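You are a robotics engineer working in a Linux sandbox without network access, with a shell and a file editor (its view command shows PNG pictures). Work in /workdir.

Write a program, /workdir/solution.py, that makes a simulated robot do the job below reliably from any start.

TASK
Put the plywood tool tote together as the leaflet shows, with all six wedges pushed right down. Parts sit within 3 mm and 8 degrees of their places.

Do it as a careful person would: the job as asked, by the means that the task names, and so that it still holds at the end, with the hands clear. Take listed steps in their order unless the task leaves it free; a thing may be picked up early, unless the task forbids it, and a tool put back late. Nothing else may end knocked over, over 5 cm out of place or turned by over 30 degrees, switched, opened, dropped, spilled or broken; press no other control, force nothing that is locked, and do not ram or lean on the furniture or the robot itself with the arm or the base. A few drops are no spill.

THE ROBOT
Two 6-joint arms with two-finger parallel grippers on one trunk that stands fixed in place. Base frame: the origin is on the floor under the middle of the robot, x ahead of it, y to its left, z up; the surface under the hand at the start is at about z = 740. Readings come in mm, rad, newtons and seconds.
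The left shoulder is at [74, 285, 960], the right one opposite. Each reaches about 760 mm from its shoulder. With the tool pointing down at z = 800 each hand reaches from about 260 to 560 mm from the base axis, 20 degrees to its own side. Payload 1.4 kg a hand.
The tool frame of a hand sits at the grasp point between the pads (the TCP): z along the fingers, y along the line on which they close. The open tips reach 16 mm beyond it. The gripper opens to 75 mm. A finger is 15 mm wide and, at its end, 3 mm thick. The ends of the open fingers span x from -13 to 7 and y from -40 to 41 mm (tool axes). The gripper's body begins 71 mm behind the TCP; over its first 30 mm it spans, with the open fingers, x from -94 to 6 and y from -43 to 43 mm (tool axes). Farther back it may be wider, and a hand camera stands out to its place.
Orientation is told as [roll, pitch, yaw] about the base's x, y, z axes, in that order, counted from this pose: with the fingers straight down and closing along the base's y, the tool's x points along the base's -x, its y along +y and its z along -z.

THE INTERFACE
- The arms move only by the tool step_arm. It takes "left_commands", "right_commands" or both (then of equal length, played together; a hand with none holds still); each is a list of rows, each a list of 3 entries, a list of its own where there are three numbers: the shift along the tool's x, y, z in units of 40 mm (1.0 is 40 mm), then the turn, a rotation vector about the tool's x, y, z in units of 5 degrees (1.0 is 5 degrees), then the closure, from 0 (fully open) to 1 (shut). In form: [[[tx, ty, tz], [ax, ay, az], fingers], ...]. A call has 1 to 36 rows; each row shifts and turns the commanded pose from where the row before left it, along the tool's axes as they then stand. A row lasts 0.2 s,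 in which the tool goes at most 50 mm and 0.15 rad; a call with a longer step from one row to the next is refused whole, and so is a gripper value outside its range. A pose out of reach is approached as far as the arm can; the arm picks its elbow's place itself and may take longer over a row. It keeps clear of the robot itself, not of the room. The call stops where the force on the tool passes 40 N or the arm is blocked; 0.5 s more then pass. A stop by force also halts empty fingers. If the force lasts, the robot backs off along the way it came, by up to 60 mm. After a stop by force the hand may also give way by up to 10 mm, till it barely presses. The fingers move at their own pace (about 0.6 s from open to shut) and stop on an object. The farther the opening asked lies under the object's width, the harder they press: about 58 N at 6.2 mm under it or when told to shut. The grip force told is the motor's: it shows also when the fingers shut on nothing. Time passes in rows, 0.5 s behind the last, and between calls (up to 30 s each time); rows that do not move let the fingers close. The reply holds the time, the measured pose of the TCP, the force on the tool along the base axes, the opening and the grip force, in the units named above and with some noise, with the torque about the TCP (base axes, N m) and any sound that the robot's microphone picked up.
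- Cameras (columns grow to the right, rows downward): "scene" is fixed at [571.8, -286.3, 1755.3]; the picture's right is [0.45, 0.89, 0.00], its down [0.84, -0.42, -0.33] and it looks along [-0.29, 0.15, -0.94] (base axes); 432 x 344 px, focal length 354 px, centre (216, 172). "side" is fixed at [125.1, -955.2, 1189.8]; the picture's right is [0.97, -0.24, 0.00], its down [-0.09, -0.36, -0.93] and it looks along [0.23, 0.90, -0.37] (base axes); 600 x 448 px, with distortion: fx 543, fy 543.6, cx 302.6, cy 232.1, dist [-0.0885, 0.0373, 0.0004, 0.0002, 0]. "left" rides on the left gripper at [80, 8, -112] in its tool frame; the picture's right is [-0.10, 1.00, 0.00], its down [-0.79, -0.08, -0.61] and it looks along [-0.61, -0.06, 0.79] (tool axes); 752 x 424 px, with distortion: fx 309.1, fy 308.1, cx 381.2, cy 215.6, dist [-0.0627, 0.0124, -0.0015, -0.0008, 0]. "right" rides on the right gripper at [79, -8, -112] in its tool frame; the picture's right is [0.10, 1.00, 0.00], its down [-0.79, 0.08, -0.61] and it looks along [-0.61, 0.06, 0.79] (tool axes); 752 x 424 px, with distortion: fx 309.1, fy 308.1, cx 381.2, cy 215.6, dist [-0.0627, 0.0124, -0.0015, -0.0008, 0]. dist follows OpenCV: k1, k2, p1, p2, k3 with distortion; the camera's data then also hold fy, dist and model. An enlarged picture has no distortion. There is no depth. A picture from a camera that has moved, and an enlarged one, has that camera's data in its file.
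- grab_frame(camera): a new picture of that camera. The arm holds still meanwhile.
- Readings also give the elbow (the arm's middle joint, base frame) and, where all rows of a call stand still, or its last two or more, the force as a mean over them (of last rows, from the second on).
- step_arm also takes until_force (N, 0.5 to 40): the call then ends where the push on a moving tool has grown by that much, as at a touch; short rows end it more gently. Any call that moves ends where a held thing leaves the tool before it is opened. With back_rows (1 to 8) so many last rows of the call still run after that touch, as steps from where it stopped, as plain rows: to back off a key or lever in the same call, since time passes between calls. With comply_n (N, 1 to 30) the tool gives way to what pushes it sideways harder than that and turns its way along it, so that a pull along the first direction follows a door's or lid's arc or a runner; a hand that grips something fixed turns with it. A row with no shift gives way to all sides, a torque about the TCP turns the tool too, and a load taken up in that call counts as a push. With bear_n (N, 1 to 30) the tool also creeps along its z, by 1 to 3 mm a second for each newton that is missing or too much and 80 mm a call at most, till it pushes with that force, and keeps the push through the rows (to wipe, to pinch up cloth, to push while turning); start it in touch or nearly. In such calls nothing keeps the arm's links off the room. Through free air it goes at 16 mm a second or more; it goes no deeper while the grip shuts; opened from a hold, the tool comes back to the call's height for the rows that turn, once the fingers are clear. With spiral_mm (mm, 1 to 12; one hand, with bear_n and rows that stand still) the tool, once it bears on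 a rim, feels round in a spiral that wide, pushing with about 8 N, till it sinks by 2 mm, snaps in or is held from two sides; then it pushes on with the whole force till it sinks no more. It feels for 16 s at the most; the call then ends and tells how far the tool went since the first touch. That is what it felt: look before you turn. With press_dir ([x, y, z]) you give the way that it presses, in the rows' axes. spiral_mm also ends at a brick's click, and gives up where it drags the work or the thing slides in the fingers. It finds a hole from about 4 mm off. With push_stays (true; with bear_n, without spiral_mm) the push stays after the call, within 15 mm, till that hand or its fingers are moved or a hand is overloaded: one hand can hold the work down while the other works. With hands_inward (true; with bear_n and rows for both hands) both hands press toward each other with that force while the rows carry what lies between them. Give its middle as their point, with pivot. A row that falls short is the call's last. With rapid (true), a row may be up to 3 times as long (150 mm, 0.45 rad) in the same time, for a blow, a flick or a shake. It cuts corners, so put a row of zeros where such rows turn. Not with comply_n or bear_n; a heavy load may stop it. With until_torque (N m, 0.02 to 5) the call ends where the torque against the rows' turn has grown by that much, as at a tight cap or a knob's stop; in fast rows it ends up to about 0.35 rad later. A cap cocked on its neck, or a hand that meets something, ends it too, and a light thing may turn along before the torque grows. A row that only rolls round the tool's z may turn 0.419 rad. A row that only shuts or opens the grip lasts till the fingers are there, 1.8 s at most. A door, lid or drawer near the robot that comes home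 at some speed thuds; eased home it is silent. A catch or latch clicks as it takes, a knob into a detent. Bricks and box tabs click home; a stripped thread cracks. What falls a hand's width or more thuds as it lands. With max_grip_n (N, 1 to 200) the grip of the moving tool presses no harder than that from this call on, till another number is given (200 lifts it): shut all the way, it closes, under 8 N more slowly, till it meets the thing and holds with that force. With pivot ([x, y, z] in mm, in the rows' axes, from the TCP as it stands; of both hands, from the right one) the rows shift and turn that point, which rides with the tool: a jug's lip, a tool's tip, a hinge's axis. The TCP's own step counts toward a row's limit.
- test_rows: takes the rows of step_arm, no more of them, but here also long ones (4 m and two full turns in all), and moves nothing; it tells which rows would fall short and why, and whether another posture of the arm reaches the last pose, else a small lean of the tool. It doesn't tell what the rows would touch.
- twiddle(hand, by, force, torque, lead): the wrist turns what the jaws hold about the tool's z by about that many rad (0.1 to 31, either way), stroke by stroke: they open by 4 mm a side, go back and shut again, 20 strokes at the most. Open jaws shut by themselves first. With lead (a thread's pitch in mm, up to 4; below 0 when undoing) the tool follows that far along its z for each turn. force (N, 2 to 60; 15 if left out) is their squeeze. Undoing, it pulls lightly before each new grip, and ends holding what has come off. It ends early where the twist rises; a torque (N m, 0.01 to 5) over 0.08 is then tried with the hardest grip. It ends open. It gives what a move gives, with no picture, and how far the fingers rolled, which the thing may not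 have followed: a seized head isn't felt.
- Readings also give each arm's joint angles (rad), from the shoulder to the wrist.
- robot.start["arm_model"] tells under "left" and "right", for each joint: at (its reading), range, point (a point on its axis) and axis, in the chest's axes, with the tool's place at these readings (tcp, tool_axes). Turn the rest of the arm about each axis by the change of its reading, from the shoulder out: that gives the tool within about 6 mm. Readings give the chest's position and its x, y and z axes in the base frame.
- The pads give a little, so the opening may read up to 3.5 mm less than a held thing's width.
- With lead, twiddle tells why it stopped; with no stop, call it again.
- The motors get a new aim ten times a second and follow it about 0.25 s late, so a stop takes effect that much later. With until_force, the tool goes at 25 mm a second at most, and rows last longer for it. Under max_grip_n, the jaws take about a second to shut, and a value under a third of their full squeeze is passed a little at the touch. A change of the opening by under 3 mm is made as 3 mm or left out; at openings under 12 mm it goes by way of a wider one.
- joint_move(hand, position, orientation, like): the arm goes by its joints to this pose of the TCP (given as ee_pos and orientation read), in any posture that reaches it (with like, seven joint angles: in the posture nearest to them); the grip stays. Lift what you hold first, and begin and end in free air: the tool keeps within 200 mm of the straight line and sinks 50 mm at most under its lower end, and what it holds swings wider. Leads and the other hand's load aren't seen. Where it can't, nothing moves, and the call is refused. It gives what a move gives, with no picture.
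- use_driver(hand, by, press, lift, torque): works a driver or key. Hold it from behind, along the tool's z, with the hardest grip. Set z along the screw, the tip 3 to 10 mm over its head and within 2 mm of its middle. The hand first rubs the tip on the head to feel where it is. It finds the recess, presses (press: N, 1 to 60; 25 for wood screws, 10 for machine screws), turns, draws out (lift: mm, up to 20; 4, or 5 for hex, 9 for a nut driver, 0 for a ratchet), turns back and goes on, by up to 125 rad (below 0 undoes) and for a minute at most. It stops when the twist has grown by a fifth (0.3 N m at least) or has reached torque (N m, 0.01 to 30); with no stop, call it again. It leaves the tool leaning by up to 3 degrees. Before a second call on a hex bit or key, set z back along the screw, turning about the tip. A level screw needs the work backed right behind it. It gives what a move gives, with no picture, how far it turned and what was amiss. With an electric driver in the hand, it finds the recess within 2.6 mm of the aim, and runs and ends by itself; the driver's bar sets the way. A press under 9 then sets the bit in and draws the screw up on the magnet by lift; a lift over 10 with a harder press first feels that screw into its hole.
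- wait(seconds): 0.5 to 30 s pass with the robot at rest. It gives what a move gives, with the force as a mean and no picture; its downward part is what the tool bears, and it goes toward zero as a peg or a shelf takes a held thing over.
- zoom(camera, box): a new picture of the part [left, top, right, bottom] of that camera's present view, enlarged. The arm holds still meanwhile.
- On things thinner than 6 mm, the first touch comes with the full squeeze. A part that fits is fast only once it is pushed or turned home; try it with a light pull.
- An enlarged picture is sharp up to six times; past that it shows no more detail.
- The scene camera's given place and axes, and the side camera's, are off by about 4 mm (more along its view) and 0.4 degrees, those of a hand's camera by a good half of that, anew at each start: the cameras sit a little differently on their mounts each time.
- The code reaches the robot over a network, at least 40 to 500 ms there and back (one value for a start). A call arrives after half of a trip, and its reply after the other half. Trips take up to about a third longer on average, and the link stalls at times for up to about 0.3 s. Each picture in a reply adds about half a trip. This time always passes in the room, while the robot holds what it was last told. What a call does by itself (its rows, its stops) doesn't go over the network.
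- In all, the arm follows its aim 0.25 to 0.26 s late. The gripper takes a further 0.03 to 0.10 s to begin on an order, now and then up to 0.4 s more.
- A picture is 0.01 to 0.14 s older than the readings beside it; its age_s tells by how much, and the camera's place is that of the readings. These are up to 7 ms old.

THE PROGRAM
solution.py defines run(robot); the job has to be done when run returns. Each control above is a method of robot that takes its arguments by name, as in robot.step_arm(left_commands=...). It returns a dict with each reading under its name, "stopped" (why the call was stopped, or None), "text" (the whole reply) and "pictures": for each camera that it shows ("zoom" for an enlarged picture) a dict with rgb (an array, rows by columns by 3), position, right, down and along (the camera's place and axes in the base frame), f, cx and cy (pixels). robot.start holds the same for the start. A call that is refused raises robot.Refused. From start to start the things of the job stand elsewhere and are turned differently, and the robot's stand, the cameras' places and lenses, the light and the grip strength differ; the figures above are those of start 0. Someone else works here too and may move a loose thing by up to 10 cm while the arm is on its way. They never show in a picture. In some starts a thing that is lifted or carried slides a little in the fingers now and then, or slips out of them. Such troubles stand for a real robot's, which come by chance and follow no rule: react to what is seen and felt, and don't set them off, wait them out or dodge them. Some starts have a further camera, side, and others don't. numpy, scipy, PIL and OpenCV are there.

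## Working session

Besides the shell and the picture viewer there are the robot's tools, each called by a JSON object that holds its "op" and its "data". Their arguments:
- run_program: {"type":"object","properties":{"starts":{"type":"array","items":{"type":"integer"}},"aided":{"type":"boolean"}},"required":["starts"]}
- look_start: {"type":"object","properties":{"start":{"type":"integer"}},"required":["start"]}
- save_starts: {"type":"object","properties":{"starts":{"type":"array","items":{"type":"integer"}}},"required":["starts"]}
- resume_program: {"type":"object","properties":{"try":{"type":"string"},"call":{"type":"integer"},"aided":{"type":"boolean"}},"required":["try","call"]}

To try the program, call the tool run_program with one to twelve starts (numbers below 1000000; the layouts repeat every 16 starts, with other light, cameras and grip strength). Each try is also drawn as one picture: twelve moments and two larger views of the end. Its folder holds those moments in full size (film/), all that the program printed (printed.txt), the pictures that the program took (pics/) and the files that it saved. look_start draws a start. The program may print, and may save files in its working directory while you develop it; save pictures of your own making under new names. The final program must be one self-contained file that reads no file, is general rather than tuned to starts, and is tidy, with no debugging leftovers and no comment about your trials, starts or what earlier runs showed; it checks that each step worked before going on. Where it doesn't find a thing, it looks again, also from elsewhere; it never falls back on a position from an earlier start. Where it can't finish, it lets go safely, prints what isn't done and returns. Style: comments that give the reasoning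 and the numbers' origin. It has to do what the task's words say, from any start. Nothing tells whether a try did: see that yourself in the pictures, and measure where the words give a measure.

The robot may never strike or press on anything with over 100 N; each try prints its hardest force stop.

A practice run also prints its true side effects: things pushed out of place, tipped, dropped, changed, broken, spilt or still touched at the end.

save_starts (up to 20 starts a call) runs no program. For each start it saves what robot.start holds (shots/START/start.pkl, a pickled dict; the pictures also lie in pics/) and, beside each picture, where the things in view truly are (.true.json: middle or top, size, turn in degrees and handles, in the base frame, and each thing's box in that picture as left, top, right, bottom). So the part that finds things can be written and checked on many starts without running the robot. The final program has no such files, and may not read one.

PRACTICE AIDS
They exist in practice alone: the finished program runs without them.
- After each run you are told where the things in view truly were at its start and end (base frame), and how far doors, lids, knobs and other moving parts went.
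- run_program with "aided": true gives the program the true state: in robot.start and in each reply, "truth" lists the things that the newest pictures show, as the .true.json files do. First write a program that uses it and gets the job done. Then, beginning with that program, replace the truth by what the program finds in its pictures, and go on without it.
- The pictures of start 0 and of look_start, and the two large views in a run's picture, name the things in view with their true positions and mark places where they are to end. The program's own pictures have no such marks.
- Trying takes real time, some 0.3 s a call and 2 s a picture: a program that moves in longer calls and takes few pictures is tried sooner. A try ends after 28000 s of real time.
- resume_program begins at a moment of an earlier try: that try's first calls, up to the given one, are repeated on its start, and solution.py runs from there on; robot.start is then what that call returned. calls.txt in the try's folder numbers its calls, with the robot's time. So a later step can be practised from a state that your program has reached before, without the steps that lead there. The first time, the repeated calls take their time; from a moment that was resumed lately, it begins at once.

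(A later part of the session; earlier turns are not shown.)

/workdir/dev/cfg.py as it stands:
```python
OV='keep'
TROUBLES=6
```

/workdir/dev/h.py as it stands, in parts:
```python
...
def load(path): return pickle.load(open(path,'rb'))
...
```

```bash
cd /workdir; cat src/f_find.py src/h_survey.py
```

```text
# ---------------------------------------------------------------------------
# Finding things whose place is not known
# ---------------------------------------------------------------------------

GRID = 3.0          # mm between the places tried
TURNS = 12          # directions into which edges are sorted


def edge_maps(picture, xs, ys, z):
    """How much each grid point of the level plane z looks like an edge, for each direction of its normal."""
    points = np.stack(list(np.meshgrid(xs, ys, indexing="ij")) + [np.full((len(xs), len(ys)), z)], -1)
    pixels, depth = picture.project(points)
    shown = picture.within(pixels, depth, 3)
    cell = GRID * picture.f[0] / np.median(depth[shown]) if shown.any() else 1.0
    flat = picture.sample(cv2.GaussianBlur(picture.tones, (0, 0), max(0.3 * cell, 0.1)), pixels)
    gx, gy = np.gradient(flat, axis=(0, 1))
    xx, xy, yy = (gx * gx).sum(2), (gx * gy).sum(2), (gy * gy).sum(2)
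    maps = []
    for angle in np.arange(TURNS) * np.pi / TURNS:
        c, s = np.cos(angle), np.sin(angle)
        across = c * c * xx + 2 * c * s * xy + s * s * yy
        like = (across / (across + 0.04 ** 2) * (across / (xx + yy + 1e-9)) ** 4 * shown).astype(np.float32)
        like = cv2.dilate(like, np.ones((3, 3), np.uint8))
        # An edge counts for less where there are many, as on the leaflet.
        maps.append(np.round(100 * (like - cv2.blur(like, (13, 13)))).astype(np.int16))
    return maps


def likely_places(picture, members, area, turns, keep=4):
    """The best poses on the table, within area (x0, x1, y0, y1) and between two turns, for shapes at poses relative to one another."""
    bodies = [Body("", shape, T) for shape, T in members]
    rows = []
    for body in bodies:
        T, e = body.T, body.shape.edge
        e = np.hstack([apply(T, e[:, :3])] + [e[:, k:k + 3] @ T[:3, :3].T for k in (3, 6, 9)])
        rows.append(e[(np.abs(e[:, 5]) < 0.01) & (np.maximum(e[:, 8], e[:, 11]) > 0.4)])
    rows = np.vstack(rows)
    rows = rows[unhidden(3000 * Z, rows[:, :3], bodies)]
    levels, counts = np.unique(rows[:, 2].round(), return_counts=True)
    levels = levels[counts >= 0.04 * len(rows)]
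    rows = rows[np.isin(rows[:, 2].round(), levels)]
    rows = rows[np.random.default_rng(0).permutation(len(rows))[:110]]
    rim = int(norm(rows[:, :2], axis=1).max() / GRID) + 2
    xs, ys = (np.arange(a - rim * GRID, b + rim * GRID, GRID) for a, b in (area[:2], area[2:]))
    maps = {z: edge_maps(picture, xs, ys, TABLE + z) for z in levels}
    nx, ny = len(xs) - 2 * rim, len(ys) - 2 * rim
    best, best_yaw = np.full((nx, ny), -10 ** 4, np.int16), np.zeros((nx, ny))
    for yaw in np.arange(*turns, 2 * GRID / (rim * GRID)):
        R = rot(Z * yaw)
        cells = np.round(rows[:, :3] @ R[:2].T / GRID).astype(int) + rim
        bins = np.round((np.arctan2(rows[:, 4], rows[:, 3]) + yaw + np.pi / 2) / np.pi * TURNS).astype(int) % TURNS
        total = np.zeros((nx, ny), np.int16)
        for (i, j), k, z in zip(cells, bins, rows[:, 2].round()):
            total += maps[z][k][i:i + nx, j:j + ny]
        best_yaw[total > best] = yaw
        best = np.maximum(best, total)
    places = []
    for _ in range(keep):
        i, j = np.unravel_index(best.argmax(), best.shape)
        places.append(flat_pose(xs[i + rim], ys[j + rim], TABLE, best_yaw[i, j]))
        best[max(i - 3, 0):i + 4, max(j - 3, 0):j + 4] = -10 ** 4
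    return places


def redness(picture):
    """From -1 to 1: how far each pixel has the wedges' reddish brown rather than the table's tan."""
    r, g, b = cv2.split(np.log(cv2.GaussianBlur(picture.rgb.astype(np.float32), (0, 0), 1.0) + 6))
    # Light and shade move a colour along one line of these two ratios; the wedges lie 0.12 to 0.22 off it.
    off = (r - g) - 0.5 * (g - b)
    return np.clip((off - picture.camera.tan - 0.08) / 0.04, -1, 1)


def usual_tan(picture):
    r, g, b = cv2.split(np.log(cv2.GaussianBlur(picture.rgb.astype(np.float32), (0, 0), 1.0) + 6))
    return np.median(((r - g) - 0.5 * (g - b))[(r - g > 0.15) & (g - b > 0.15)])


def silhouette(picture, T, scale=1.0):
    """A wedge at T as a small mask, with the pixel of its upper left corner."""
    hulls = [picture.project(apply(T, solid))[0] * scale for solid in WEDGE.solids]
    corner = np.vstack(hulls).min(0).astype(int)
    mask = np.zeros(np.minimum(np.vstack(hulls).max(0).astype(int) - corner + 2, 2000)[::-1], np.uint8)
    for hull in hulls:
        cv2.fillConvexPoly(mask, cv2.convexHull(((hull - corner) * 16).astype(np.int32)), 1, shift=4)
    return mask, corner


def covered(picture, poses):
    """Which pixels wedges at these poses cover."""
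    mask = np.zeros(picture.size[::-1], np.uint8)
    for T in poses:
        for solid in WEDGE.solids:
            pixels, depth = picture.project(apply(T, solid))
            if depth.min() > 25:
                cv2.fillConvexPoly(mask, cv2.convexHull((pixels * 16).astype(np.int32)), 1, shift=4)
    return mask


def on_ray(picture, pixel, z):
    eye, ray = picture.camera.T[:3, 3], picture.rays([pixel])[0]
    return eye + ray * (z - eye[2]) / min(ray[2], -1e-3)


# How a loose part can stand or lie on a level: the turn, and the height of its frame.
WEDGE_LIES = [(np.eye(3), SHANK), (rot(Y * np.pi / 2), 6.0), (rot(X * np.pi / 2), 8.0)]
LIES = {BAR: [(np.eye(3), 8.0), (rot(X * np.pi / 2), 10.0)],
        **{panel: [(np.eye(3), 0.0), (rot(X * np.pi / 2), 4.5)] for panel in (END, SIDE, DIVIDER)}}


def wedge_guesses(picture, evidence, pixel, level):
    """For each way to lie on the level, the two poses near the pixel that cover most of the evidence."""
    scale = min(1.0, 1.5 * norm(on_ray(picture, pixel, level) - picture.camera.T[:3, 3]) / picture.f[0])
    reach = 70
    corner = (np.asarray(pixel) * scale).astype(int) - reach
    patch = cv2.warpAffine(cv2.GaussianBlur(evidence, (0, 0), 0.4 / scale),
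                           np.array([[scale, 0, -corner[0]], [0, scale, -corner[1]]]), (2 * reach, 2 * reach))
    guesses = []
    for k, (R, height) in list(enumerate(WEDGE_LIES))[int(level > TABLE):]:     # one that fell there won't stand
        rated = []
        for yaw in np.arange(0, 360 if k else 180, 10) * DEG:
            mask, at = silhouette(picture, pose(on_ray(picture, pixel, level + height), rot(Z * yaw) @ R), scale)
            if max(mask.shape) < 2 * reach:
                _, gain, _, place = cv2.minMaxLoc(cv2.matchTemplate(patch, mask.astype(np.float32), cv2.TM_CCORR))
                origin = on_ray(picture, pixel + (corner + place - at) / scale, level + height)
                rated.append((gain, yaw, pose(origin, rot(Z * yaw) @ R)))
        rated.sort(key=lambda r: -r[0])
        others = [r for r in rated if abs(np.sin((r[1] - rated[0][1]) / (2 if k else 1))) > 0.4]
        guesses += [r[2] for r in rated[:1] + others[:1]]
    return guesses


def leaflet_edge(picture, near, hiders):
    """The pose of the leaflet's lower edge: the line behind the point near where white paper begins."""
    rgb = cv2.blur(picture.rgb.astype(np.float32), (2, 2)) + 6
    paper = (np.log(rgb[..., 0] / rgb[..., 2]) < 0.3) * np.clip(rgb.min(2) / np.percentile(rgb.min(2), 97), 0, 1)
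    along, back = np.meshgrid(np.arange(-520, 521, 8.0), np.arange(0, 330, 3.0))
    best = (0, None)
    for yaw in np.arange(-24, 25, 1.5) * DEG:
        frame = flat_pose(near[0], near[1], TABLE, yaw)
        points = apply(frame, np.stack([back, along, 0 * back], -1))
        pixels, depth = picture.project(points)
        seen = picture.within(pixels, depth) & unhidden(picture.camera.T[:3, 3], points.reshape(-1, 3), hiders).reshape(back.shape)
        white = picture.sample(paper.astype(np.float32), pixels) * seen
        # Paper behind the line and none before it, over the leaflet's 420 mm.
        step = cv2.filter2D(white, -1, np.outer([-1] * 6 + [0] + [1, 1, 1, 0.5, 0.3, 0.2], np.ones(53)), borderType=cv2.BORDER_CONSTANT)
        i, j = np.unravel_index(step.argmax(), step.shape)
        best = max(best, (step[i, j] / 212, frame @ pose((back[i, j], along[i, j], 0))), key=lambda b: b[0])
    return best[1] if best[0] > 0.15 else None




def table_side(picture, near, start, hiders):
    """How far the table is seen to go on beyond y = start, away from the robot's middle: up to the
    first line along x at which the tone changes, or at which the picture shows no more of it."""
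    ys = start + np.sign(start) * np.arange(0, 400, 8.0)
    points = np.array([[(x, y, TABLE) for x in near + np.arange(20, 400, 10)] for y in ys])
    pixels, depth = picture.project(points)
    seen = picture.within(pixels, depth) & unhidden(picture.camera.T[:3, 3], points.reshape(-1, 3), hiders).reshape(depth.shape)
    tones = picture.sample(picture.tones, pixels)
    for k in range(2, len(ys)):
        both = seen[k] & seen[k - 2]
        if both.sum() < 6 or np.median(norm(tones[k, both] - tones[k - 2, both], axis=1)) > 0.08:
            break
    return ys[k - 2]


# ---------------------------------------------------------------------------
# Taking stock of the bench
# ---------------------------------------------------------------------------

WORK_AREA = np.array([165, 760, -620, 620])     # what the arms can reach of the table
HOLDER_SLOTS = {END: 55.0, SIDE: 0.0, DIVIDER: -55.0}


def corners_of(bodies):
    return np.vstack([apply(b.T, b.shape.corners) for b in bodies])


def around(point, reach):
    """The part of the work area within reach of the point."""
    area = np.repeat(point[:2], 2) + reach * np.array([-1, 1, -1, 1])
    return np.clip(area, np.repeat(WORK_AREA[::2], 2), np.repeat(WORK_AREA[1::2], 2))


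class Survey(Bench):
    def of(self, shape):
        return [thing for thing in self.things if thing.shape is shape]

    def overview(self):
        for arm in self.arms:
            if not arm.busy:
                self.park(arm, 105)
        return self.picture(self.scene)

    def hand_view(self, arm, points, near=260, unknown=0):
        """A picture of the points by the hand's camera, with the hand's pose put right by it."""
        picture = self.go_and_see(arm, points, near, near + 80, 50, unknown)
        if self.in_view([picture]):
            self.fit([picture], tries=3)
        return picture

    def hand_views(self, area, unknown):
        """Pictures by the hands' cameras that together cover the area, from its middle outward."""
        spots = [np.linspace(a, b, 2 * int((b - a) / 300) + 3)[1::2] for a, b in (area[:2], area[2:])]
        middle = area.reshape(2, 2).mean(1)
        for x, y in sorted(itertools.product(*spots), key=lambda spot: norm(spot - middle)):
            points = np.array([(x + a, y + b, TABLE) for a in (-100, 0, 100) for b in (-100, 0, 100)])
            for arm in sorted(self.arms, key=lambda a: -a.sign * y):
                try:
                    if not arm.held:
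                        yield self.hand_view(arm, points, 340, unknown)
                        break
                except Trouble:
                    pass

    def spot(self, picture, group, area, turns):
        """Looks for a group of bodies, the first of which carries the others, in the picture."""
        root, before = group[0], group[0].T
        lie = inv(flat_pose(*before[:2, 3], TABLE, heading(before)))
        members = [(body.shape, lie @ body.T) for body in group]
        new = [body for body in group if body not in self.things]
        places = [place @ members[0][1] for place in likely_places(picture, members, area, turns, 8)]
        places = [T for T in places if self.is_vacant(root.shape, T)] if root.shape in LIES else places
        self.things += new
        for root.T in places[:4]:
            zoom = self.picture(picture.camera, corners_of(group), 40)
            if Fit([zoom], group, self.hiders(), {root: on_table(8, 3)}).agrees(group, 60, 0.55):
                self.fit([zoom], {root: on_table(2, 1)})
                return zoom
        root.T = before
        self.things = [thing for thing in self.things if thing not in new]
        return None

    def survey(self):
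        self.things = []
        overview = self.overview()
        self.floor, self.block, self.rest = Body("floor", FLOOR), Body("block", BLOCK), Body("rest", REST)
        self.bar = Body("bar", BAR, pose(27 * Z), self.rest)
        wanted = [(group, WORK_AREA, (0, np.pi)) for group in ([self.floor], [self.block], [self.rest, self.bar])]
        for half in ((60, 620), (-620, -60)):
            holder = Body("holder", HOLDER)
            panels = [Body(name, shape, pose((0, y, 9)), holder)
                      for name, (shape, y) in zip(("end", "side", "divider"), HOLDER_SLOTS.items())]
            wanted.append(([holder] + panels, np.r_[WORK_AREA[:2], half], (0, 2 * np.pi)))
        for group, _, _ in wanted:
            group[0].T = pose(TABLE * Z)
        zooms = [zoom for zoom in (self.spot(overview, *want) for want in wanted) if zoom]
        if not zooms:
            raise Trouble("none of the parts is to be seen")
        roots = [thing for thing in self.things if thing.parent is None]
        self.fit(zooms, {self.scene: loose((4, 4, 6), 0.4), **{root: on_table(6, 1) for root in roots}})
        behind = max(thing.T[0, 3] for thing in roots if thing.shape is not HOLDER)
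        hiders = [Body("", body.shape, body.T, margin=3) for body in self.hiders()]      # as they stood for the overview
        edge = leaflet_edge(overview, (behind, np.mean([root.T[1, 3] for root in roots])), hiders)
        self.things += [Body("leaflet", LEAFLET, edge)] if edge is not None else []
        for group, area, turns in wanted:
            if group[0] not in self.things and not any(self.spot(p, group, area, turns) for p in self.hand_views(area, 165)):
                raise Trouble(f"the {group[0].name} is not to be seen")
        if self.floor.T[1, 0] < 0:      # from here on the floor's x points to the robot's left
            self.floor.T = self.floor.T @ HALF_TURN
        self.floor_place = self.floor.T
        # The table stands square to the robot and comes at least as near as what stands on it.
        feet = corners_of([self.block] + self.of(HOLDER))
        near = feet[:, 0].min()
        sides = [table_side(overview, near, y, hiders) for y in (feet[:, 1].min(), feet[:, 1].max())]
        self.table_top = np.array([(near, sides[0] + 40), (WORK_AREA[1], sides[1] - 40)])
        stretch = np.array([(x, y, 20) for x in np.linspace(-200, 200, 9) for y in (-60, 0, 60)])
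        stretch = apply(self.block.T, stretch)
        self.spot_wedges(self.picture(self.scene, stretch, 10))
        for arm in self.arms:
            self.spot_wedges(self.hand_view(arm, stretch[arm.sign * (stretch[:, 1] - stretch[:, 1].mean()) > -60], unknown=50))
        self.find_wedges(self.block.T[:3, 3])

    def lose(self, part):
        part.ride_on(None)
        part.home = None
        self.things.remove(part)
        self.missing.append(part)
        for seat in itertools.chain(*self.steps):
            seat.part = None if seat.part is part else seat.part

    # Wedges

    def find_wedges(self, near, count=6):
        """Looks on, first round the point near, till so many wedges are known."""
        def views():
            yield self.overview()
            yield from self.hand_views(around(near, 140), 50)
            yield from self.hand_views(WORK_AREA, 50)

        pictures = views()
        while len(self.of(WEDGE)) < count:
            picture = next(pictures, None)
            if picture is None:
                raise Trouble("a wedge is not to be found")
            self.spot_wedges(picture)

    def unexplained(self, picture):
        """The picture's redness, but for the wedges that are known."""
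        known = covered(picture, [wedge.T for wedge in self.of(WEDGE)])
        return redness(picture) * (1 - cv2.dilate(known, np.ones((5, 5), np.uint8)))

    def spot_wedges(self, picture):
        """Takes a close look at each red patch of the picture and adds the wedges that it finds."""
        tried = np.zeros(picture.size[::-1], np.uint8)
        eye, leaflets = picture.camera.T[:3, 3], self.of(LEAFLET)
        while len(self.of(WEDGE)) < 6:
            red = cv2.morphologyEx((self.unexplained(picture) > 0.3).astype(np.uint8), cv2.MORPH_OPEN, np.ones((2, 2)))
            patches = []
            for k, (*_, size) in enumerate((found := cv2.connectedComponentsWithStats(red * (1 - tried)))[2][1:], 1):
                point = on_ray(picture, found[3][k], TABLE + 25)
                area = size * (norm(point - eye) / picture.f[0]) ** 2       # a head's top has 192 square mm
                if (80 < area < 5000 and (np.abs(around(point, 0)[::2] - point[:2]) < 25).all()
                        and unhidden(eye, point[None], leaflets + [self.trunk])[0]):
                    patches.append((min(area, 300), k))
            if not patches:
                return
            patch = (found[1] == max(patches)[1]).astype(np.uint8)
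            pixel = cv2.minMaxLoc(cv2.distanceTransform(patch, cv2.DIST_L2, 3))[3]
            wedge = self.identify(picture.camera, on_ray(picture, pixel, TABLE + 25))
            tried |= cv2.circle(patch * (wedge is None), pixel, 2, 1, -1).astype(np.uint8)

    def identify(self, camera, point):
        """Adds the wedge that the camera sees toward the point, if a close picture shows clearly how it lies."""
        picture = self.picture(camera, point, 45)
        eye, pixel = camera.T[:3, 3], picture.project(point)[0]
        evidence = self.unexplained(picture)
        # Where something stands before the place, a lack of red says nothing.
        grid = np.mgrid[0:picture.size[1]:4, 0:picture.size[0]:4]
        rays = picture.rays(grid[::-1].reshape(2, -1).T)
        free = unhidden(eye, eye + rays / norm(rays, axis=1)[:, None] * norm(point - eye), self.hiders())
        free = cv2.resize(free.reshape(grid.shape[1:]).astype(np.float32), tuple(picture.size.tolist()))
        evidence = np.maximum(evidence, -free)
        hole = loose((0.8, 0.6, 0), (1.5, 1.5, 4), self.block.T)
        guesses = [(T, self.block, hole) for T in self.free_holes()
                   if norm(cross(apply(T, 13 * Z) - eye, unit(point - eye))) < 45]
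        for level in TABLE + np.array([0, 9, 28, DECK_Z]):
            if self.bears(on_ray(picture, pixel, level + 8), level, 25):
                guesses += [(T, None, on_table(1.5, 6)) for T in wedge_guesses(picture, evidence, pixel, level)
                            if self.bears(apply(T, 8 * Z), level, 2) and self.is_vacant(WEDGE, T)]
        best = (0, None)
        for T, parent, play in guesses:
            wedge = Body("wedge", WEDGE, T)
            fit = Fit([picture], [wedge], self.hiders() + [wedge], {wedge: play}, 1)
            mask = covered(picture, [wedge.T]) > 0
            gain = evidence[mask].sum() * (norm(point - eye) / picture.f[0]) ** 2
            clear = fit.agrees([wedge], 22, 0.5) and evidence[mask].sum() > 0.5 * np.abs(evidence[mask]).sum()
            # Being in a hole explains the same patch with fewer free numbers.
            rating = gain + 15 * fit.score + 100 * bool(parent)
            if rating > best[0]:
                wedge.ride_on(parent)
                best = (rating, wedge if clear and gain > 120 else None)
        if best[1]:
            self.things.append(best[1])
        return best[1]

    def free_holes(self):
        holes = [self.block.T @ pose((x, 0, 28)) for x in BLOCK_HOLES]
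        return [T for T in holes if all(norm(wedge.T[:3, 3] - T[:3, 3]) > 10 for wedge in self.of(WEDGE))]

    def bears(self, point, level, reach):
        """Whether there is a surface at that level within reach of the point."""
        under = np.array([(*point[:2], level - 2)]) + reach * np.array([(0, 0, 0), X, -X, Y, -Y])
        return level == TABLE or any(((t.shape.distance(apply(inv(t.T), under)) < 0) &
                                      (t.shape.distance(apply(inv(t.T), under + 4 * Z)) > 0)).any() for t in self.things)

    def is_vacant(self, shape, T):
        return clearance(apply(shifted(T, 3 * Z), shape.outline)[None], np.zeros(len(shape.outline)), self.things).min() > -3
```

```bash
cd /workdir; cat dev/drive.py; cat sl; cat lg; cat dev/t30.py; cat dev/ed.py; ls dev; ls runs/031_start0 | head -30
```

```text
"""dev driver: runs the job with checkpoints; settings in /workdir/dev/cfg.py"""
import h
from h import *
class Enough(Exception): pass
def run(robot):
    cfg={};exec(open('/workdir/dev/cfg.py').read(),cfg)
    h.OV=cfg.get('OV',True)
    h.VERBOSE=cfg.get('VERBOSE',False)
    lib.MOST_TROUBLES=cfg.get('TROUBLES',25)
    robot=begin(robot)
    step=Job.step;n=[0]
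    def stepped(job):
        if job.steps: keep(f'ck_{robot.n}',job);say('CHECKPOINT',robot.n,'cpu',round(time.process_time()))
        n[0]+=1
        if n[0]>cfg.get('STEPS',999): raise Enough('steps used')
        try: return step(job)
        except ValueError: say(traceback.format_exc());raise
    Job.step=stepped
    def main():
        if cfg.get('RESUME'):
            job=load(cfg['RESUME']);attach(job,robot);patch(job);robot.n=int(cfg['RESUME'].split('_')[-1][:-4]);job.troubles=0
        else: job=Job(robot)
        if cfg.get('EXP'): exec(open(cfg['EXP']).read(),{**vars(h),'job':job,'robot':robot});return
        job.work();keep(f'end_{robot.n}',job)
    guarded(main)
#!/bin/bash
# sl run [from] : very short log
W=130 /workdir/lg $1 ${2:-0} | grep -v -e "in hand" -e CHECKP -e " gap " -e "take miss" -e " way " | sed -e 's/\[\[/[/;s/\]\]/]/;s/doubt with other/d/' | awk '{ if ($0 ~ / at \[/ && $0 !~ /left at/) {s=$0; sub(/.* at /,"",s); sub(/\] .*/,"]",s); printf "%s", s} else if ($0 ~ /left at/) {s=$0; sub(/.*left at /,"",s); sub(/\] .*\(/,"] (",s); printf " left%s", s} else if ($0 ~ /\] d /) {s=$0; sub(/.*\] d /,"",s); printf " d%s ", s} else {printf "\n%s ", $0}}' | cut -c1-${C:-300}; echo
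#!/bin/bash
# lg run [from-call] : short log
f=$(ls -d /workdir/runs/$1* | head -1)/log.txt
grep -v " fit " $f | grep -v " ran " | awk -v a=${2:-0} -F'[][ ]+' '($2+0>=a || $0 !~ /^\[/)' | cut -c1-${W:-150} | sed -e "s/  */ /g" -e "s/ bias.*//" -e "s/\(0\.[0-9][0-9]\)[0-9]*/\1/g"
from h import *
offline()
def report(b,arm):
    c,r=arm.balls(arm.q,arm.opening if not arm.held else arm.gap,load=False)
    c=c[0]+ (arm.hand.T[:3,3]-arm.true_pose(arm.q)[:3,3])
    out=[]
    for t in b.obstacles(arm):
        room=clearance(c[None],r,[t],40,False)[0]
        k=room.argmin()
        if room[k]<14: out.append(f'{t.name}{t.T[:2,3].round()} {room[k]:.1f} ball{apply(inv(arm.hand.T),c[k]).round()}r{r[k]:.0f}')
    print(arm.side,'hand',arm.hand.T[:3,3].round(),'q',(arm.q/DEG).round(),out)
for f in sys.argv[2:]:
    b=load(f);b=b[0] if isinstance(b,tuple) else b
    report(b,b.arms[int(sys.argv[1])])
def sub(f,a,b):
    f='/workdir/'+f if f.endswith('.py') else '/workdir/src/'+f+'.py'
    s=open(f).read(); assert s.count(a)==1,(f,s.count(a),a); open(f,'w').write(s.replace(a,b))
__pycache__
basic.py
cfg.py
crop.py
crop2.py
drive.py
e1.py
e2.py
e3.py
e4.py
ed.py
exp1.py
h.py
kin.py
lib.py
ortho.py
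plot.py
raw.py
sc.py
t1.py
t10.py
t11.py
t12.py
t13.py
t14.py
t15.py
t16.py
t17.py
t18.py
t2.py
t20.py
t21.py
t22.py
t23.py
t24.py
t25.py
t26.py
t27.py
t28.py
t29.py
t3.py
t30.py
t4.py
t5.py
t6.py
t7.py
t8.py
t9.py
calls.pkl
calls.txt
ck_109.pkl
ck_127.pkl
ck_138.pkl
ck_160.pkl
ck_169.pkl
ck_19.pkl
ck_200.pkl
ck_210.pkl
ck_237.pkl
ck_247.pkl
ck_273.pkl
ck_282.pkl
ck_285.pkl
ck_293.pkl
ck_304.pkl
ck_32.pkl
ck_330.pkl
ck_340.pkl
ck_351.pkl
ck_361.pkl
ck_370.pkl
ck_380.pkl
ck_389.pkl
ck_410.pkl
ck_414.pkl
ck_417.pkl
ck_428.pkl
ck_438.pkl
```

```bash
cd /workdir; cat dev/h.py; cat dev/lib.py; ./sl 031_start0 | cut -c1-220
```

```text
"""dev harness: records calls, saves overlays of fits, checkpoints"""
import lib,copyreg,traceback,io
from lib import *
_names={id(v):k for k,v in vars(lib).items() if isinstance(v,Shape)}
for i,s in enumerate(FINGERS): _names[id(s)]=f'FINGERS[{i}]'
for i,s in enumerate(LINKS): _names[id(s)]=f'LINKS[{i}]'
def _shape(n): return eval(n,vars(lib))
copyreg.pickle(Shape,lambda s:(_shape,(_names[id(s)],)))
def _shape_name(s): return _names.get(id(s))
def _none(): return None
class Spy:
    def __init__(s,robot):
        s.robot=robot;s.start=robot.start;s.Refused=robot.Refused;s.n=0;s.time=robot.start['time'];s.last=robot.start;s.truth=robot.start.get('truth');s.log=[];s.worst=0
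    def __reduce__(s): return (_none,())
    def __getattr__(s,name):
        f=getattr(s.robot,name)
        def call(**k):
            s.n+=1
            r=f(**k);s.time=r.get('time',s.time)
            if 'left_ee_pos' in r: s.last=r
            if r.get('truth') is not None and r.get('pictures'): s.truth=r['truth']
            if r.get('stopped'): say('  !! stopped:',r['stopped'])
            t=r.get('text','')
            for line in t.splitlines():
                if 'sound' in line.lower() or 'hear' in line.lower(): say('  !! ',line[:150])
            s.log.append((s.n,name,k,{a:b for a,b in r.items() if a not in('pictures','truth')}))
            return r
        return call
spy=None;LOG=None;OV=True;count=[0]
def say(*a):
    LOG.write(f'[{spy.n:4d} {spy.time:6.1f}] '+' '.join(str(x) for x in a)+'\n');LOG.flush()
lib.say=say
_fit=Bench.fit
def fit(self,pictures,free=None,tries=2,**k):
    before={t:t.T for t in self.things+[a.hand for a in self.arms]};t0=time.process_time()
    pre=dumps((self,pictures,free,tries,k)) if OV=='keep' else None
    f=_fit(self,pictures,free,tries,**k)
    count[0]+=1;tag=f'{spy.n:04d}_{count[0]%10}'
    txt=[]
    for b in f.free:
        if b in before:
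            d=difference(b.T,before[b])
            if norm(d[:3])>1 or norm(d[3:])>DEG: txt.append(f'{b.name[:5]}:{d[:3].round(1).tolist()}{(d[3:]/DEG).round(1).tolist()}'.replace(' ',''))
    sup=' '.join(f'{b.name[:3]}{f.seen(b)[0]}/{f.seen(b)[1]*100:.0f}' for b in f.shown if f.seen(b)[0]>8 and (f.seen(b)[1]<.6 or (free and b in free) or b.name=='floor'))
    say(f'  fit {tag} {"".join(p.camera.name[0] for p in pictures)} {time.process_time()-t0:.1f}s',' '.join(txt),'|',sup)
    if OV:
        ims=[overlay(f,i) for i in range(len(pictures))]
        h=max(i.shape[0] for i in ims)
        cv2.imwrite(f'o{tag}.jpg',np.hstack([np.pad(i,((0,h-i.shape[0]),(0,0),(0,0))) for i in ims])[...,::-1],[1,88])
        if pre: open(f'f{tag}.pkl','wb').write(pre)
    return f
Bench.fit=fit
def _pic(camera,rgb,f,centre,dist,size):
    d={'f':f[0],'fy':f[1],'cx':centre[0]+.5,'cy':centre[1]+.5,'dist':dist,'size':size}
    if rgb is not None: d['rgb']=cv2.imdecode(rgb,1)
    return Picture(d,camera)
copyreg.pickle(Picture,lambda p:(_pic,(p.camera,None if p.rgb is None else cv2.imencode('.png',p.rgb)[1],p.f,p.centre,p.dist,p.size)))
def dumps(x): return pickle.dumps(x)
def keep(name,x): open(name+'.pkl','wb').write(dumps(x))
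def load(path): return pickle.load(open(path,'rb'))
def attach(job,robot):
    job.robot=robot
    for a in job.arms: a.robot=robot
def begin(robot):
    global spy,LOG
    spy=Spy(robot);LOG=open('log.txt','w');return spy
def offline():
    global spy,LOG,OV
    class S: n=0;time=0
    spy=S();LOG=sys.stdout;OV=False
_picture=Bench.picture
PICS=[]
def picture(self,*a,**k):
    p=_picture(self,*a,**k)
    if OV=='keep': keep(f'p{spy.n:04d}',(self,p,a,k))
    return p
Bench.picture=picture
def guarded(f):
    try: f()
    except Exception:
        say(traceback.format_exc());print(traceback.format_exc().strip().splitlines()[-1][:200])
    keep('calls',spy.log)

_run=Arm.run
def run_(self,path):
    r=_run(self,path)
    if VERBOSE: say('      ran',len(path),'lag',((self.aim-self.q)/DEG).round(2),'F',spy.last[self.side+'_wrist_force'])
    return r
VERBOSE=False
Arm.run=run_

def patch(job):
    for a in job.arms:
        for k,v in dict(failures=[],push=np.zeros(6),grasp=None,goal=None,tries=0,way_out=None,lie=a.held and a.held.local).items(): a.__dict__.setdefault(k,v)
    if not hasattr(job,'table_top'):
        feet=corners_of([job.block]+job.of(HOLDER));job.table_top=np.array([(feet[:,0].min(),feet[:,1].min()-190),(760,feet[:,1].max()+190)]);job.floor_place=job.floor.T
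    job.__dict__.setdefault('waiting',None);job.__dict__.setdefault('missing',[]);job.__dict__.setdefault('doubted',set())
    if getattr(job,'steps',0) and not hasattr(job.steps[0][0],'kind'): job.steps=job.seats()
def surveyed(s):
    b=load(sorted(glob.glob(f'/workdir/runs/02[01]_start{s}/ck_*.pkl'))[0]);patch(b);return b
import glob,os,sys,pickle,time
_ns=globals()
for _f in sorted(glob.glob('/workdir/src/*.py')):
    exec(compile(open(_f).read(),_f,'exec'),_ns)
np.set_printoptions(precision=2,suppress=True,linewidth=200)
from PIL import Image
def cam_T(p):
    U,_,V=np.linalg.svd(np.array([p['right'],p['down'],p['along']]).T)
    return pose(p['position'],U@V)
def read_T(r,side): return pose(r[side+'_ee_pos'],Rotation.from_euler('xyz',r[side+'_orientation']).as_matrix()@TOOL_DOWN)
def overlay(fit,k=0,s=1.0,gamma=.75):
    pic=fit.pictures[k]
    im=cv2.resize((255*(pic.rgb/255.)**gamma).astype(np.uint8),None,fx=s,fy=s,interpolation=cv2.INTER_CUBIC)
    pixels,normal,span,fine,J,owners,points=fit._points(pic)
    if len(pixels):
        pl,st=fit._peaks(pic,pixels,normal,span,3*fine+1)
        ok=(st*np.exp(-.5*(pl/1.5/fine[:,None])**2)).max(1)>.25
        for p,d,o in zip(pixels,span,ok):
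            a=((p-d*.25+.5)*s-.5)*16;b=((p+d*.25+.5)*s-.5)*16
            cv2.line(im,tuple(int(v) for v in a),tuple(int(v) for v in b),(0,255,0) if o else (255,0,255),1,cv2.LINE_AA,4)
    return im
def sheet(ims,out,cols=2):
    h=max(i.shape[0] for i in ims);w=max(i.shape[1] for i in ims);rows=(len(ims)+cols-1)//cols
    M=np.zeros((h*rows,w*cols,3),np.uint8)
    for k,i in enumerate(ims): M[k//cols*h:k//cols*h+i.shape[0],k%cols*w:k%cols*w+i.shape[1]]=i
    Image.fromarray(M).save(out)
def truth_T(t):
    c=np.array(t['centre']);y=t['yaw']*DEG;n=t['name']
    if n=='handle bar': return flat_pose(*c,y)
    if n=='wedge':
        if t['tilt']<10: return flat_pose(c[0],c[1],c[2]-2.5,y)
        return None
    if 'holder' in n: y+=np.pi/2
    return flat_pose(c[0],c[1],t['foot_top_z'][0],y)
SH={'tote floor':FLOOR,'handle bar':BAR,'tote end':END,'tote side':SIDE,'tote divider':DIVIDER,'wedge':WEDGE,'wedge block':BLOCK}
def truth_bodies(s):
    sys.path.insert(0,'/workdir');import json
    T={}
    for f in sorted(glob.glob(f'/workdir/shots/{s%16}/pics/*.true.json')):
        for t in json.load(open(f))['things']: T[(t['name'],tuple(t['centre']))]=t
    out=[]
    for t in T.values():
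        if t['name'] in SH and truth_T(t) is not None:
            b=Body(t['name'],SH[t['name']],truth_T(t));out.append(b)
            if t['name']=='tote side': out.append(Body('holder',HOLDER,shifted(b.T,-9*Z)))
            if t['name']=='handle bar': out.append(Body('rest',REST,shifted(b.T,-27*Z)))
    return out

[ 19 25.5] ===== block [ 219. -191. 768.] part [251. -10. 761.] right 0.9 left 0.0 ask 0.0 lean 5 w 12.0 [39.9][26.7][14.2][-0.1] left[0.1] (42, 1.0)
[ 49 72.4] ===== block [ 219. -100. 768.] part [187. 27. 761.] right 1.8 left 0.0 ask 0.0 lean 20 w 12.0 [40.1][25.2][14.7][-0.2] left[0.] (40, 1.0)
[ 77 110.4] ===== table [282. 71. 746.] part [ 273. -216. 746.] right 1.8 left 0 ask 0.0 lean 10 w 16.0 [22.1][-0.4] left[0.1] (58, 0.98)
[ 99 144.3] ===== block [219. -8. 768.] part [ 187. -108. 761.] right 6.1 left 0.0 ask 0.6 lean 10 w 16.0 [40.3][26.3][12.8][1.1][0.8] left[1.1] (53, 1.0)
[ 127 183.9] ===== block [218. -55. 768.] part [285. 74. 746.] left 6.5 left 10.4 ask 2.5 lean 65 w 16.0 [39.8][28.4][25.2][25.8][16.3][10.4] left[0.7] (31, 0.96)
[ 160 232.6] ===== end [363. -69. 740.] part [363. 257. 749.] left 2.1 left 0 ask 0.0 lean 30 w 9.0  d0.20 [51.1 51.1][46.1 46.4][38.6 38.8]
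[ 188 282.4] stirred 2.5 [3.4 0.2 0. ] [18.7 18.8][0.2 0.2] left[-0. 0.2] (272, 0.78)
[ 200 295.6] ===== end [ 379. -277. 740.] part [ 374. -510. 749.] right 1.8 left 0 ask 0.0 lean 20 w 9.0  d0.21 [54.1 54. ][44.6 44.5][10.5 10.6][0.2 0. ] left[0.4 0.2] (213, 0.79)
[ 237 348.9] ===== wedge [333. -60. 776.] part [ 219. -101. 768.] left 6.8 left 5.2 ask 1.5 lean 50 w 16.0  d0.23 [37.7][27.2][25.4][13.9][5.2] left[0.3] (60, 1.0)
[ 273 418.0] PRESS left 12 lean 32 1.6  left[-0.3] (47, 0.93) left[-0.4] (37, 0.91)
[ 282 437.6] ===== wedge [ 348. -292. 776.] part [ 218. -195. 768.] right 6.0 left 8.2 ask 2.1 lean 30 w 16.0 
[ 285 464.8] TROUBLE the right hand has fallen short of its aim 
[ 293 474.9] ===== wedge [391. -55. 776.] part [219. -55. 769.] left 5.7 left 10.4 ask 2.5 lean 45 w 16.0  d0.86 [40.7][27.6][25.1][16.][11.2] left[-0.1] (55, 0.89)
[ 330 545.4] PRESS left 12 lean 33 1.6  left[-0.1] (53, 0.84) left[-0.2] (53, 0.88)
[ 340 565.6] ===== wedge [ 349. -291. 776.] part [ 219. -193. 768.] right 7.5 left 5.2 ask 1.5 lean 25 w 16.0  d0.60 [39.1]
[ 361 612.8] TROUBLE the hand has met something  d0.50 [38.7]
[ 380 645.5] TROUBLE the hand has met something [41.7][28.5][26.9][14.6][1.9][1.6] left[2.1] (29, 1.0) left[0.5 0.4] (134, 0.74) left[0.8 0.8] (112, 0.84)
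[ 417 700.6] ===== wedge [ 348. -293. 776.] part [ 215. -193. 770.] right 7.5 left 0.0 ask 0.0 lean 5 w 16.0  d0.32 [37.1]
[ 438 747.8] TROUBLE the hand has met something  d0.32 [39.4]
[ 457 779.4] TROUBLE the hand has met something [42.5][26.5][26.8][26.7][21.]
[ 486 832.0] stirred 2.5 [ 3.2 -0.1 -0.2] [21.1]
[ 489 839.4] stirred 3.5 [ 5.8 0.2 -0.3] [16.9][0.6] left[0.6] (42, 0.97) left[0.3 0.2] (141, 0.75) left[0.9 0.7] (124, 0.88)
[ 503 855.2] ===== wedge [ 349. -292. 776.] part [ 215. -193. 769.] right 12.2 left 0.0 ask 0.0 lean 25 w 16.0  d0.41 [37.6]
[ 524 901.6] TROUBLE the hand has met something [35.2][2.4] left[2.1] (43, 0.53)
```

```bash
cd /workdir; grep -v " ran " runs/031_start0/log.txt | awk -F'[][ ]+' '($2+0>=340 && $2+0<=418)' | cut -c1-220; python - <<'E'
import pickle,numpy as np
np.set_printoptions(precision=1,suppress=True,linewidth=200)
c=pickle.load(open('/workdir/runs/031_start0/calls.pkl','rb'))
for n,name,k,r in c:
    if 352<=n<=364 and 'right_ee_pos' in r:
        print(n,name,list(k)[0],len(list(k.values())[0]) if name=='step_arm' else '',r['right_ee_pos'],r['right_orientation'],r['right_wrist_force'],r['stopped'])
E
```

```text
[ 340  565.6]   fit 0340_7 l 0.0s  | flo37/84 wed53/89
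[ 340  565.6]    left at [-0.2] [[0.2, 0.2, 0.0]] [-0.2  0.3 -1.9] (53, 0.8867924528301887)
[ 340  565.6] CHECKPOINT 340 cpu 128
[ 340  565.6] ===== wedge [ 349. -291.  776.] part [ 219. -193.  768.] right 7.5 left 5.2 ask 1.5 lean 25 w 16.0
[ 344  583.4]   fit 0344_8 rr 0.2s rest:[-1.5,-1.1,0.0][0.0,0.0,-0.5] right:[-0.1,0.8,-0.7][0.1,0.2,0.3] end:[-1.0,-1.2,0.0][0.0,0.0,0.1] wedge:[-0.5,-0.5,0.2][0.3,0.2,2.0] | flo111/95 wed36/100
[ 346  586.3]   fit 0346_9 r 0.0s  | wed28/93
[ 348  589.4]   fit 0348_0 r 0.0s  | wed38/100
[ 348  589.4] take miss 0.86 [ 2.09  0.34 -2.13 -1.86 -1.68  5.23]
[ 349  590.9] gap 14.9
[ 351  593.1]   fit 0351_1 r 0.1s  | flo29/93 wed37/100
[ 351  593.1]      in hand [ 1.6 -0.  -2.3  0.2 -1.6  0.2] (37, 1.0)
[ 351  593.1] CHECKPOINT 351 cpu 138
[ 354  600.7]   fit 0354_2 rr 0.3s block:[-0.2,1.2,0.0][0.0,0.0,-0.1] holde:[0.1,-2.3,0.0][0.0,0.0,-2.0] right:[0.1,1.8,0.8][0.1,0.0,0.4] wedge:[0.1,2.1,0.8][0.4,-0.2,0.6] | flo165/88 wed54/98
[ 354  600.7]      in hand [ 2.   0.  -2.1  0.1 -2.   0.2] (54, 0.9814814814814815)
[ 355  603.4]   way wedge left 6.0 ask 1.7
[ 357  608.2]   fit 0357_3 l 0.2s block:[-0.4,-1.0,0.0][0.0,0.0,0.5] wedge:[-0.4,-1.0,0.0][0.0,0.0,0.1] | flo142/54
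[ 357  608.2] doubt with other 0.6036209085942825
[ 360  608.2]   fit 0360_4 rrl 0.3s holde:[0.6,-0.8,0.0][0.0,0.0,-0.2] right:[-0.1,-1.0,-0.2][0.0,0.0,-0.1] | flo193/87 wed54/98
[ 360  608.2]      in hand [ 2.1 -0.  -2.1  0.  -2.   0.1] (54, 0.9814814814814815)
[ 360  608.2]    at [39.1] [[21.3, -10.9, 1.1]] [-0.7 -0.8 -5. ] bias [ 0.  0. -0.  0.  0. -0.]
[ 361  612.8] TROUBLE the hand has met something
[ 361  612.8] CHECKPOINT 361 cpu 140
[ 366  625.5]   fit 0366_5 s 0.2s wedge:[-1.1,0.5,-0.0][0.0,0.0,0.1] | flo209/92
[ 367  625.5]   fit 0367_6 s 0.1s  | flo53/87 blo163/95
[ 368  625.5]   fit 0368_7 s 0.1s  | flo128/91 res92/98
[ 369  625.5]   fit 0369_8 s 0.1s  | flo33/79 hol275/96
[ 370  625.5]   fit 0370_9 s 0.1s  | flo114/89 hol262/93
[ 370  625.5] CHECKPOINT 370 cpu 141
[ 373  631.4]   fit 0373_0 rr 0.3s  | flo171/88 wed54/98
[ 373  631.4]      in hand [ 2.  -0.  -2.2  0.  -1.9  0.1] (54, 0.9814814814814815)
[ 374  634.1]   way wedge left 6.0 ask 1.7
[ 376  640.9]   fit 0376_1 l 0.1s block:[0.5,-0.9,0.0][0.0,0.0,0.1] | flo135/93
[ 376  640.9] doubt with other 0.5029589387970492
[ 379  640.9]   fit 0379_2 rrl 0.4s  | flo197/91 wed112/96
[ 379  640.9]      in hand [ 2.1  0.1 -2.3  0.4 -2.   0.1] (112, 0.9642857142857143)
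[ 379  640.9]    at [38.7] [[19.9, -10.5, 1.1]] [-1.  -1.  -5.1] bias [ 0.  0. -0.  0.  0. -0.]
[ 380  645.5] TROUBLE the hand has met something
[ 380  645.5] CHECKPOINT 380 cpu 144
[ 385  657.8]   fit 0385_3 s 0.2s rest:[1.2,0.2,0.0][0.0,0.0,-0.5] | flo209/92
[ 386  657.8]   fit 0386_4 s 0.1s  | flo54/91 blo163/95
[ 387  657.8]   fit 0387_5 s 0.1s  | flo128/91 res92/98
[ 388  657.8]   fit 0388_6 s 0.1s  | flo30/83 hol275/96
[ 389  657.8]   fit 0389_7 s 0.1s  | flo114/89 hol262/93
[ 389  657.8] CHECKPOINT 389 cpu 145
[ 392  666.9]   fit 0392_8 rr 0.2s rest:[-1.9,-1.0,0.0][0.0,0.0,0.2] | flo207/86 wed56/100
[ 392  666.9]      in hand [ 2.1 -0.  -2.3 -0.1 -2.3 -0. ] (56, 1.0)
[ 393  669.1]   way block left 0.0 ask 0.6
[ 395  669.1]   fit 0395_9 rr 0.2s rest:[-1.1,-0.0,0.0][0.0,0.0,-0.0] | flo164/90 end28/57 wed60/100
[ 395  669.1]      in hand [ 1.9 -0.  -2.2 -0.  -2.3  0.1] (60, 1.0)
[ 395  669.1]    at [41.7] [[-1.8, -1.5, -0.1]] [-0.4 -2.  -5.8] bias [ 0.  0. -0.  0.  0. -0.]
[ 397  672.9]   fit 0397_0 r 0.1s  | flo22/95 wed40/100
[ 397  672.9]      in hand [ 2.  -0.  -2.2 -0.1 -2.1  0. ] (40, 1.0)
[ 397  672.9]    at [28.5] [[-1.2, -1.3, -0.1]] [-0.5 -1.7 -5. ] bias [ 0.  0. -0.  0.  0. -0.]
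[ 400  678.7]   fit 0400_1 r 0.1s  | flo21/100 wed39/100
[ 400  678.7]      in hand [ 2.   0.  -2.2 -0.  -2.2  0.1] (39, 1.0)
[ 400  678.7]    at [26.9] [[0.1, -0.6, -0.0]] [-0.1 -0.3 -1.4] bias [ 1.3  0.7  0.  -0.2 -1.2 -1.5]
[ 402  681.6]   fit 0402_2 r 0.1s  | wed40/100
[ 402  681.6]      in hand [ 2.   0.1 -2.2 -0.1 -2.1  0.1] (40, 1.0)
[ 402  681.6]    at [14.6] [[0.3, -1.0, -0.1]] [-0.1 -0.3 -2.4] bias [ 1.3  0.7  0.  -0.2 -1.2 -1.5]
[ 404  684.4]   fit 0404_3 r 0.0s block:[-1.4,0.2,0.0][0.0,0.0,0.3] | wed37/100
[ 404  684.4]      in hand [ 2.   0.1 -2.2  0.  -2.1  0.1] (37, 1.0)
[ 404  684.4]    at [1.9] [[-0.3, -0.1, -0.0]] [ 0.  -0.3 -2. ] bias [ 1.3  0.7  0.  -0.2 -1.2 -1.5]
[ 406  686.8]   fit 0406_4 r 0.0s  | wed38/97
[ 406  686.8]      in hand [ 2.   0.1 -2.2  0.2 -2.1  0.2] (38, 0.9736842105263158)
[ 406  686.8]    at [1.6] [[-0.5, -0.7, -0.0]] [ 0.  -0.5 -2.3] bias [ 1.3  0.7  0.  -0.2 -1.2 -1.5]
[ 410  691.1]   fit 0410_5 r 0.0s wedge:[-0.3,0.6,0.1][-0.2,-1.4,0.5] | wed29/100
[ 410  691.1]    left at [2.1] [[-0.4, -0.5, 0.0]] [ 1.3 -0.4 -2.2] (29, 1.0)
[ 410  691.1] CHECKPOINT 410 cpu 146
[ 413  696.8]   fit 0413_6 r 0.2s floor:[-0.2,-1.5,0.0][0.0,0.0,-0.3] holde:[-1.9,-0.6,0.0][0.0,0.0,-0.2] right:[0.2,0.5,-1.2][0.1,0.3,0.2] wedge:[0.3,-1.1,-0.0][0.0,0.0,-0.3] wedge:[0.4,-1.3,-0.0][0.0,0.0,-0.3] | flo146
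[ 414  696.8]   fit 0414_7 r 0.3s  | flo144/97 end134/75
[ 414  696.8]    left at [0.5 0.4] [[0.0, -0.1, -0.5], [0.0, -0.1, -0.4]] [ 0.1  0.1 -0.1] (134, 0.746268656716418)
[ 414  696.8] CHECKPOINT 414 cpu 147
[ 416  700.6]   fit 0416_8 r 0.2s rest:[0.6,-1.0,0.0][0.0,0.0,0.4] end:[0.0,-1.2,-0.5][0.2,-0.1,0.1] wedge:[-0.0,-1.2,-0.0][0.0,0.0,0.0] | flo110/87
[ 417  700.6]   fit 0417_9 r 0.2s  | flo105/88 end112/85
[ 417  700.6]    left at [0.8 0.8] [[-0.0, 0.6, 0.1], [-0.0, 0.6, -0.1]] [0.2 0.1 0.1] (112, 0.8482142857142857)
[ 417  700.6] CHECKPOINT 417 cpu 148
[ 417  700.6] ===== wedge [ 348. -293.  776.] part [ 215. -193.  770.] right 7.5 left 0.0 ask 0.0 lean 5 w 16.0
352 step_arm right_commands 30 [338.0, -345.2, 898.0] [0.046, 0.398, -1.628] [1.0, 0.0, 1.0] None
355 step_arm right_commands 4 [336.9, -327.1, 836.7] [0.108, 0.396, -1.607] [0.1, -0.5, 0.7] None
356 step_arm left_commands 18 [336.5, -326.4, 836.6] [0.107, 0.398, -1.607] [0.2, -0.1, 0.2] None
361 step_arm right_commands 10 [336.7, -316.2, 824.2] [0.098, 0.41, -1.614] [0.5, -0.2, -0.2] None
362 step_arm right_commands 4 [335.8, -322.2, 833.1] [0.089, 0.412, -1.623] [-0.7, -0.6, -0.2] None
363 step_arm left_commands 30 [335.8, -321.9, 833.1] [0.089, 0.412, -1.623] [1.2, -0.3, -0.3] None
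364 step_arm right_commands 17 [-6.9, -455.8, 1039.3] [0.0, -0.159, -1.92] [0.1, -1.2, 0.4] None
```

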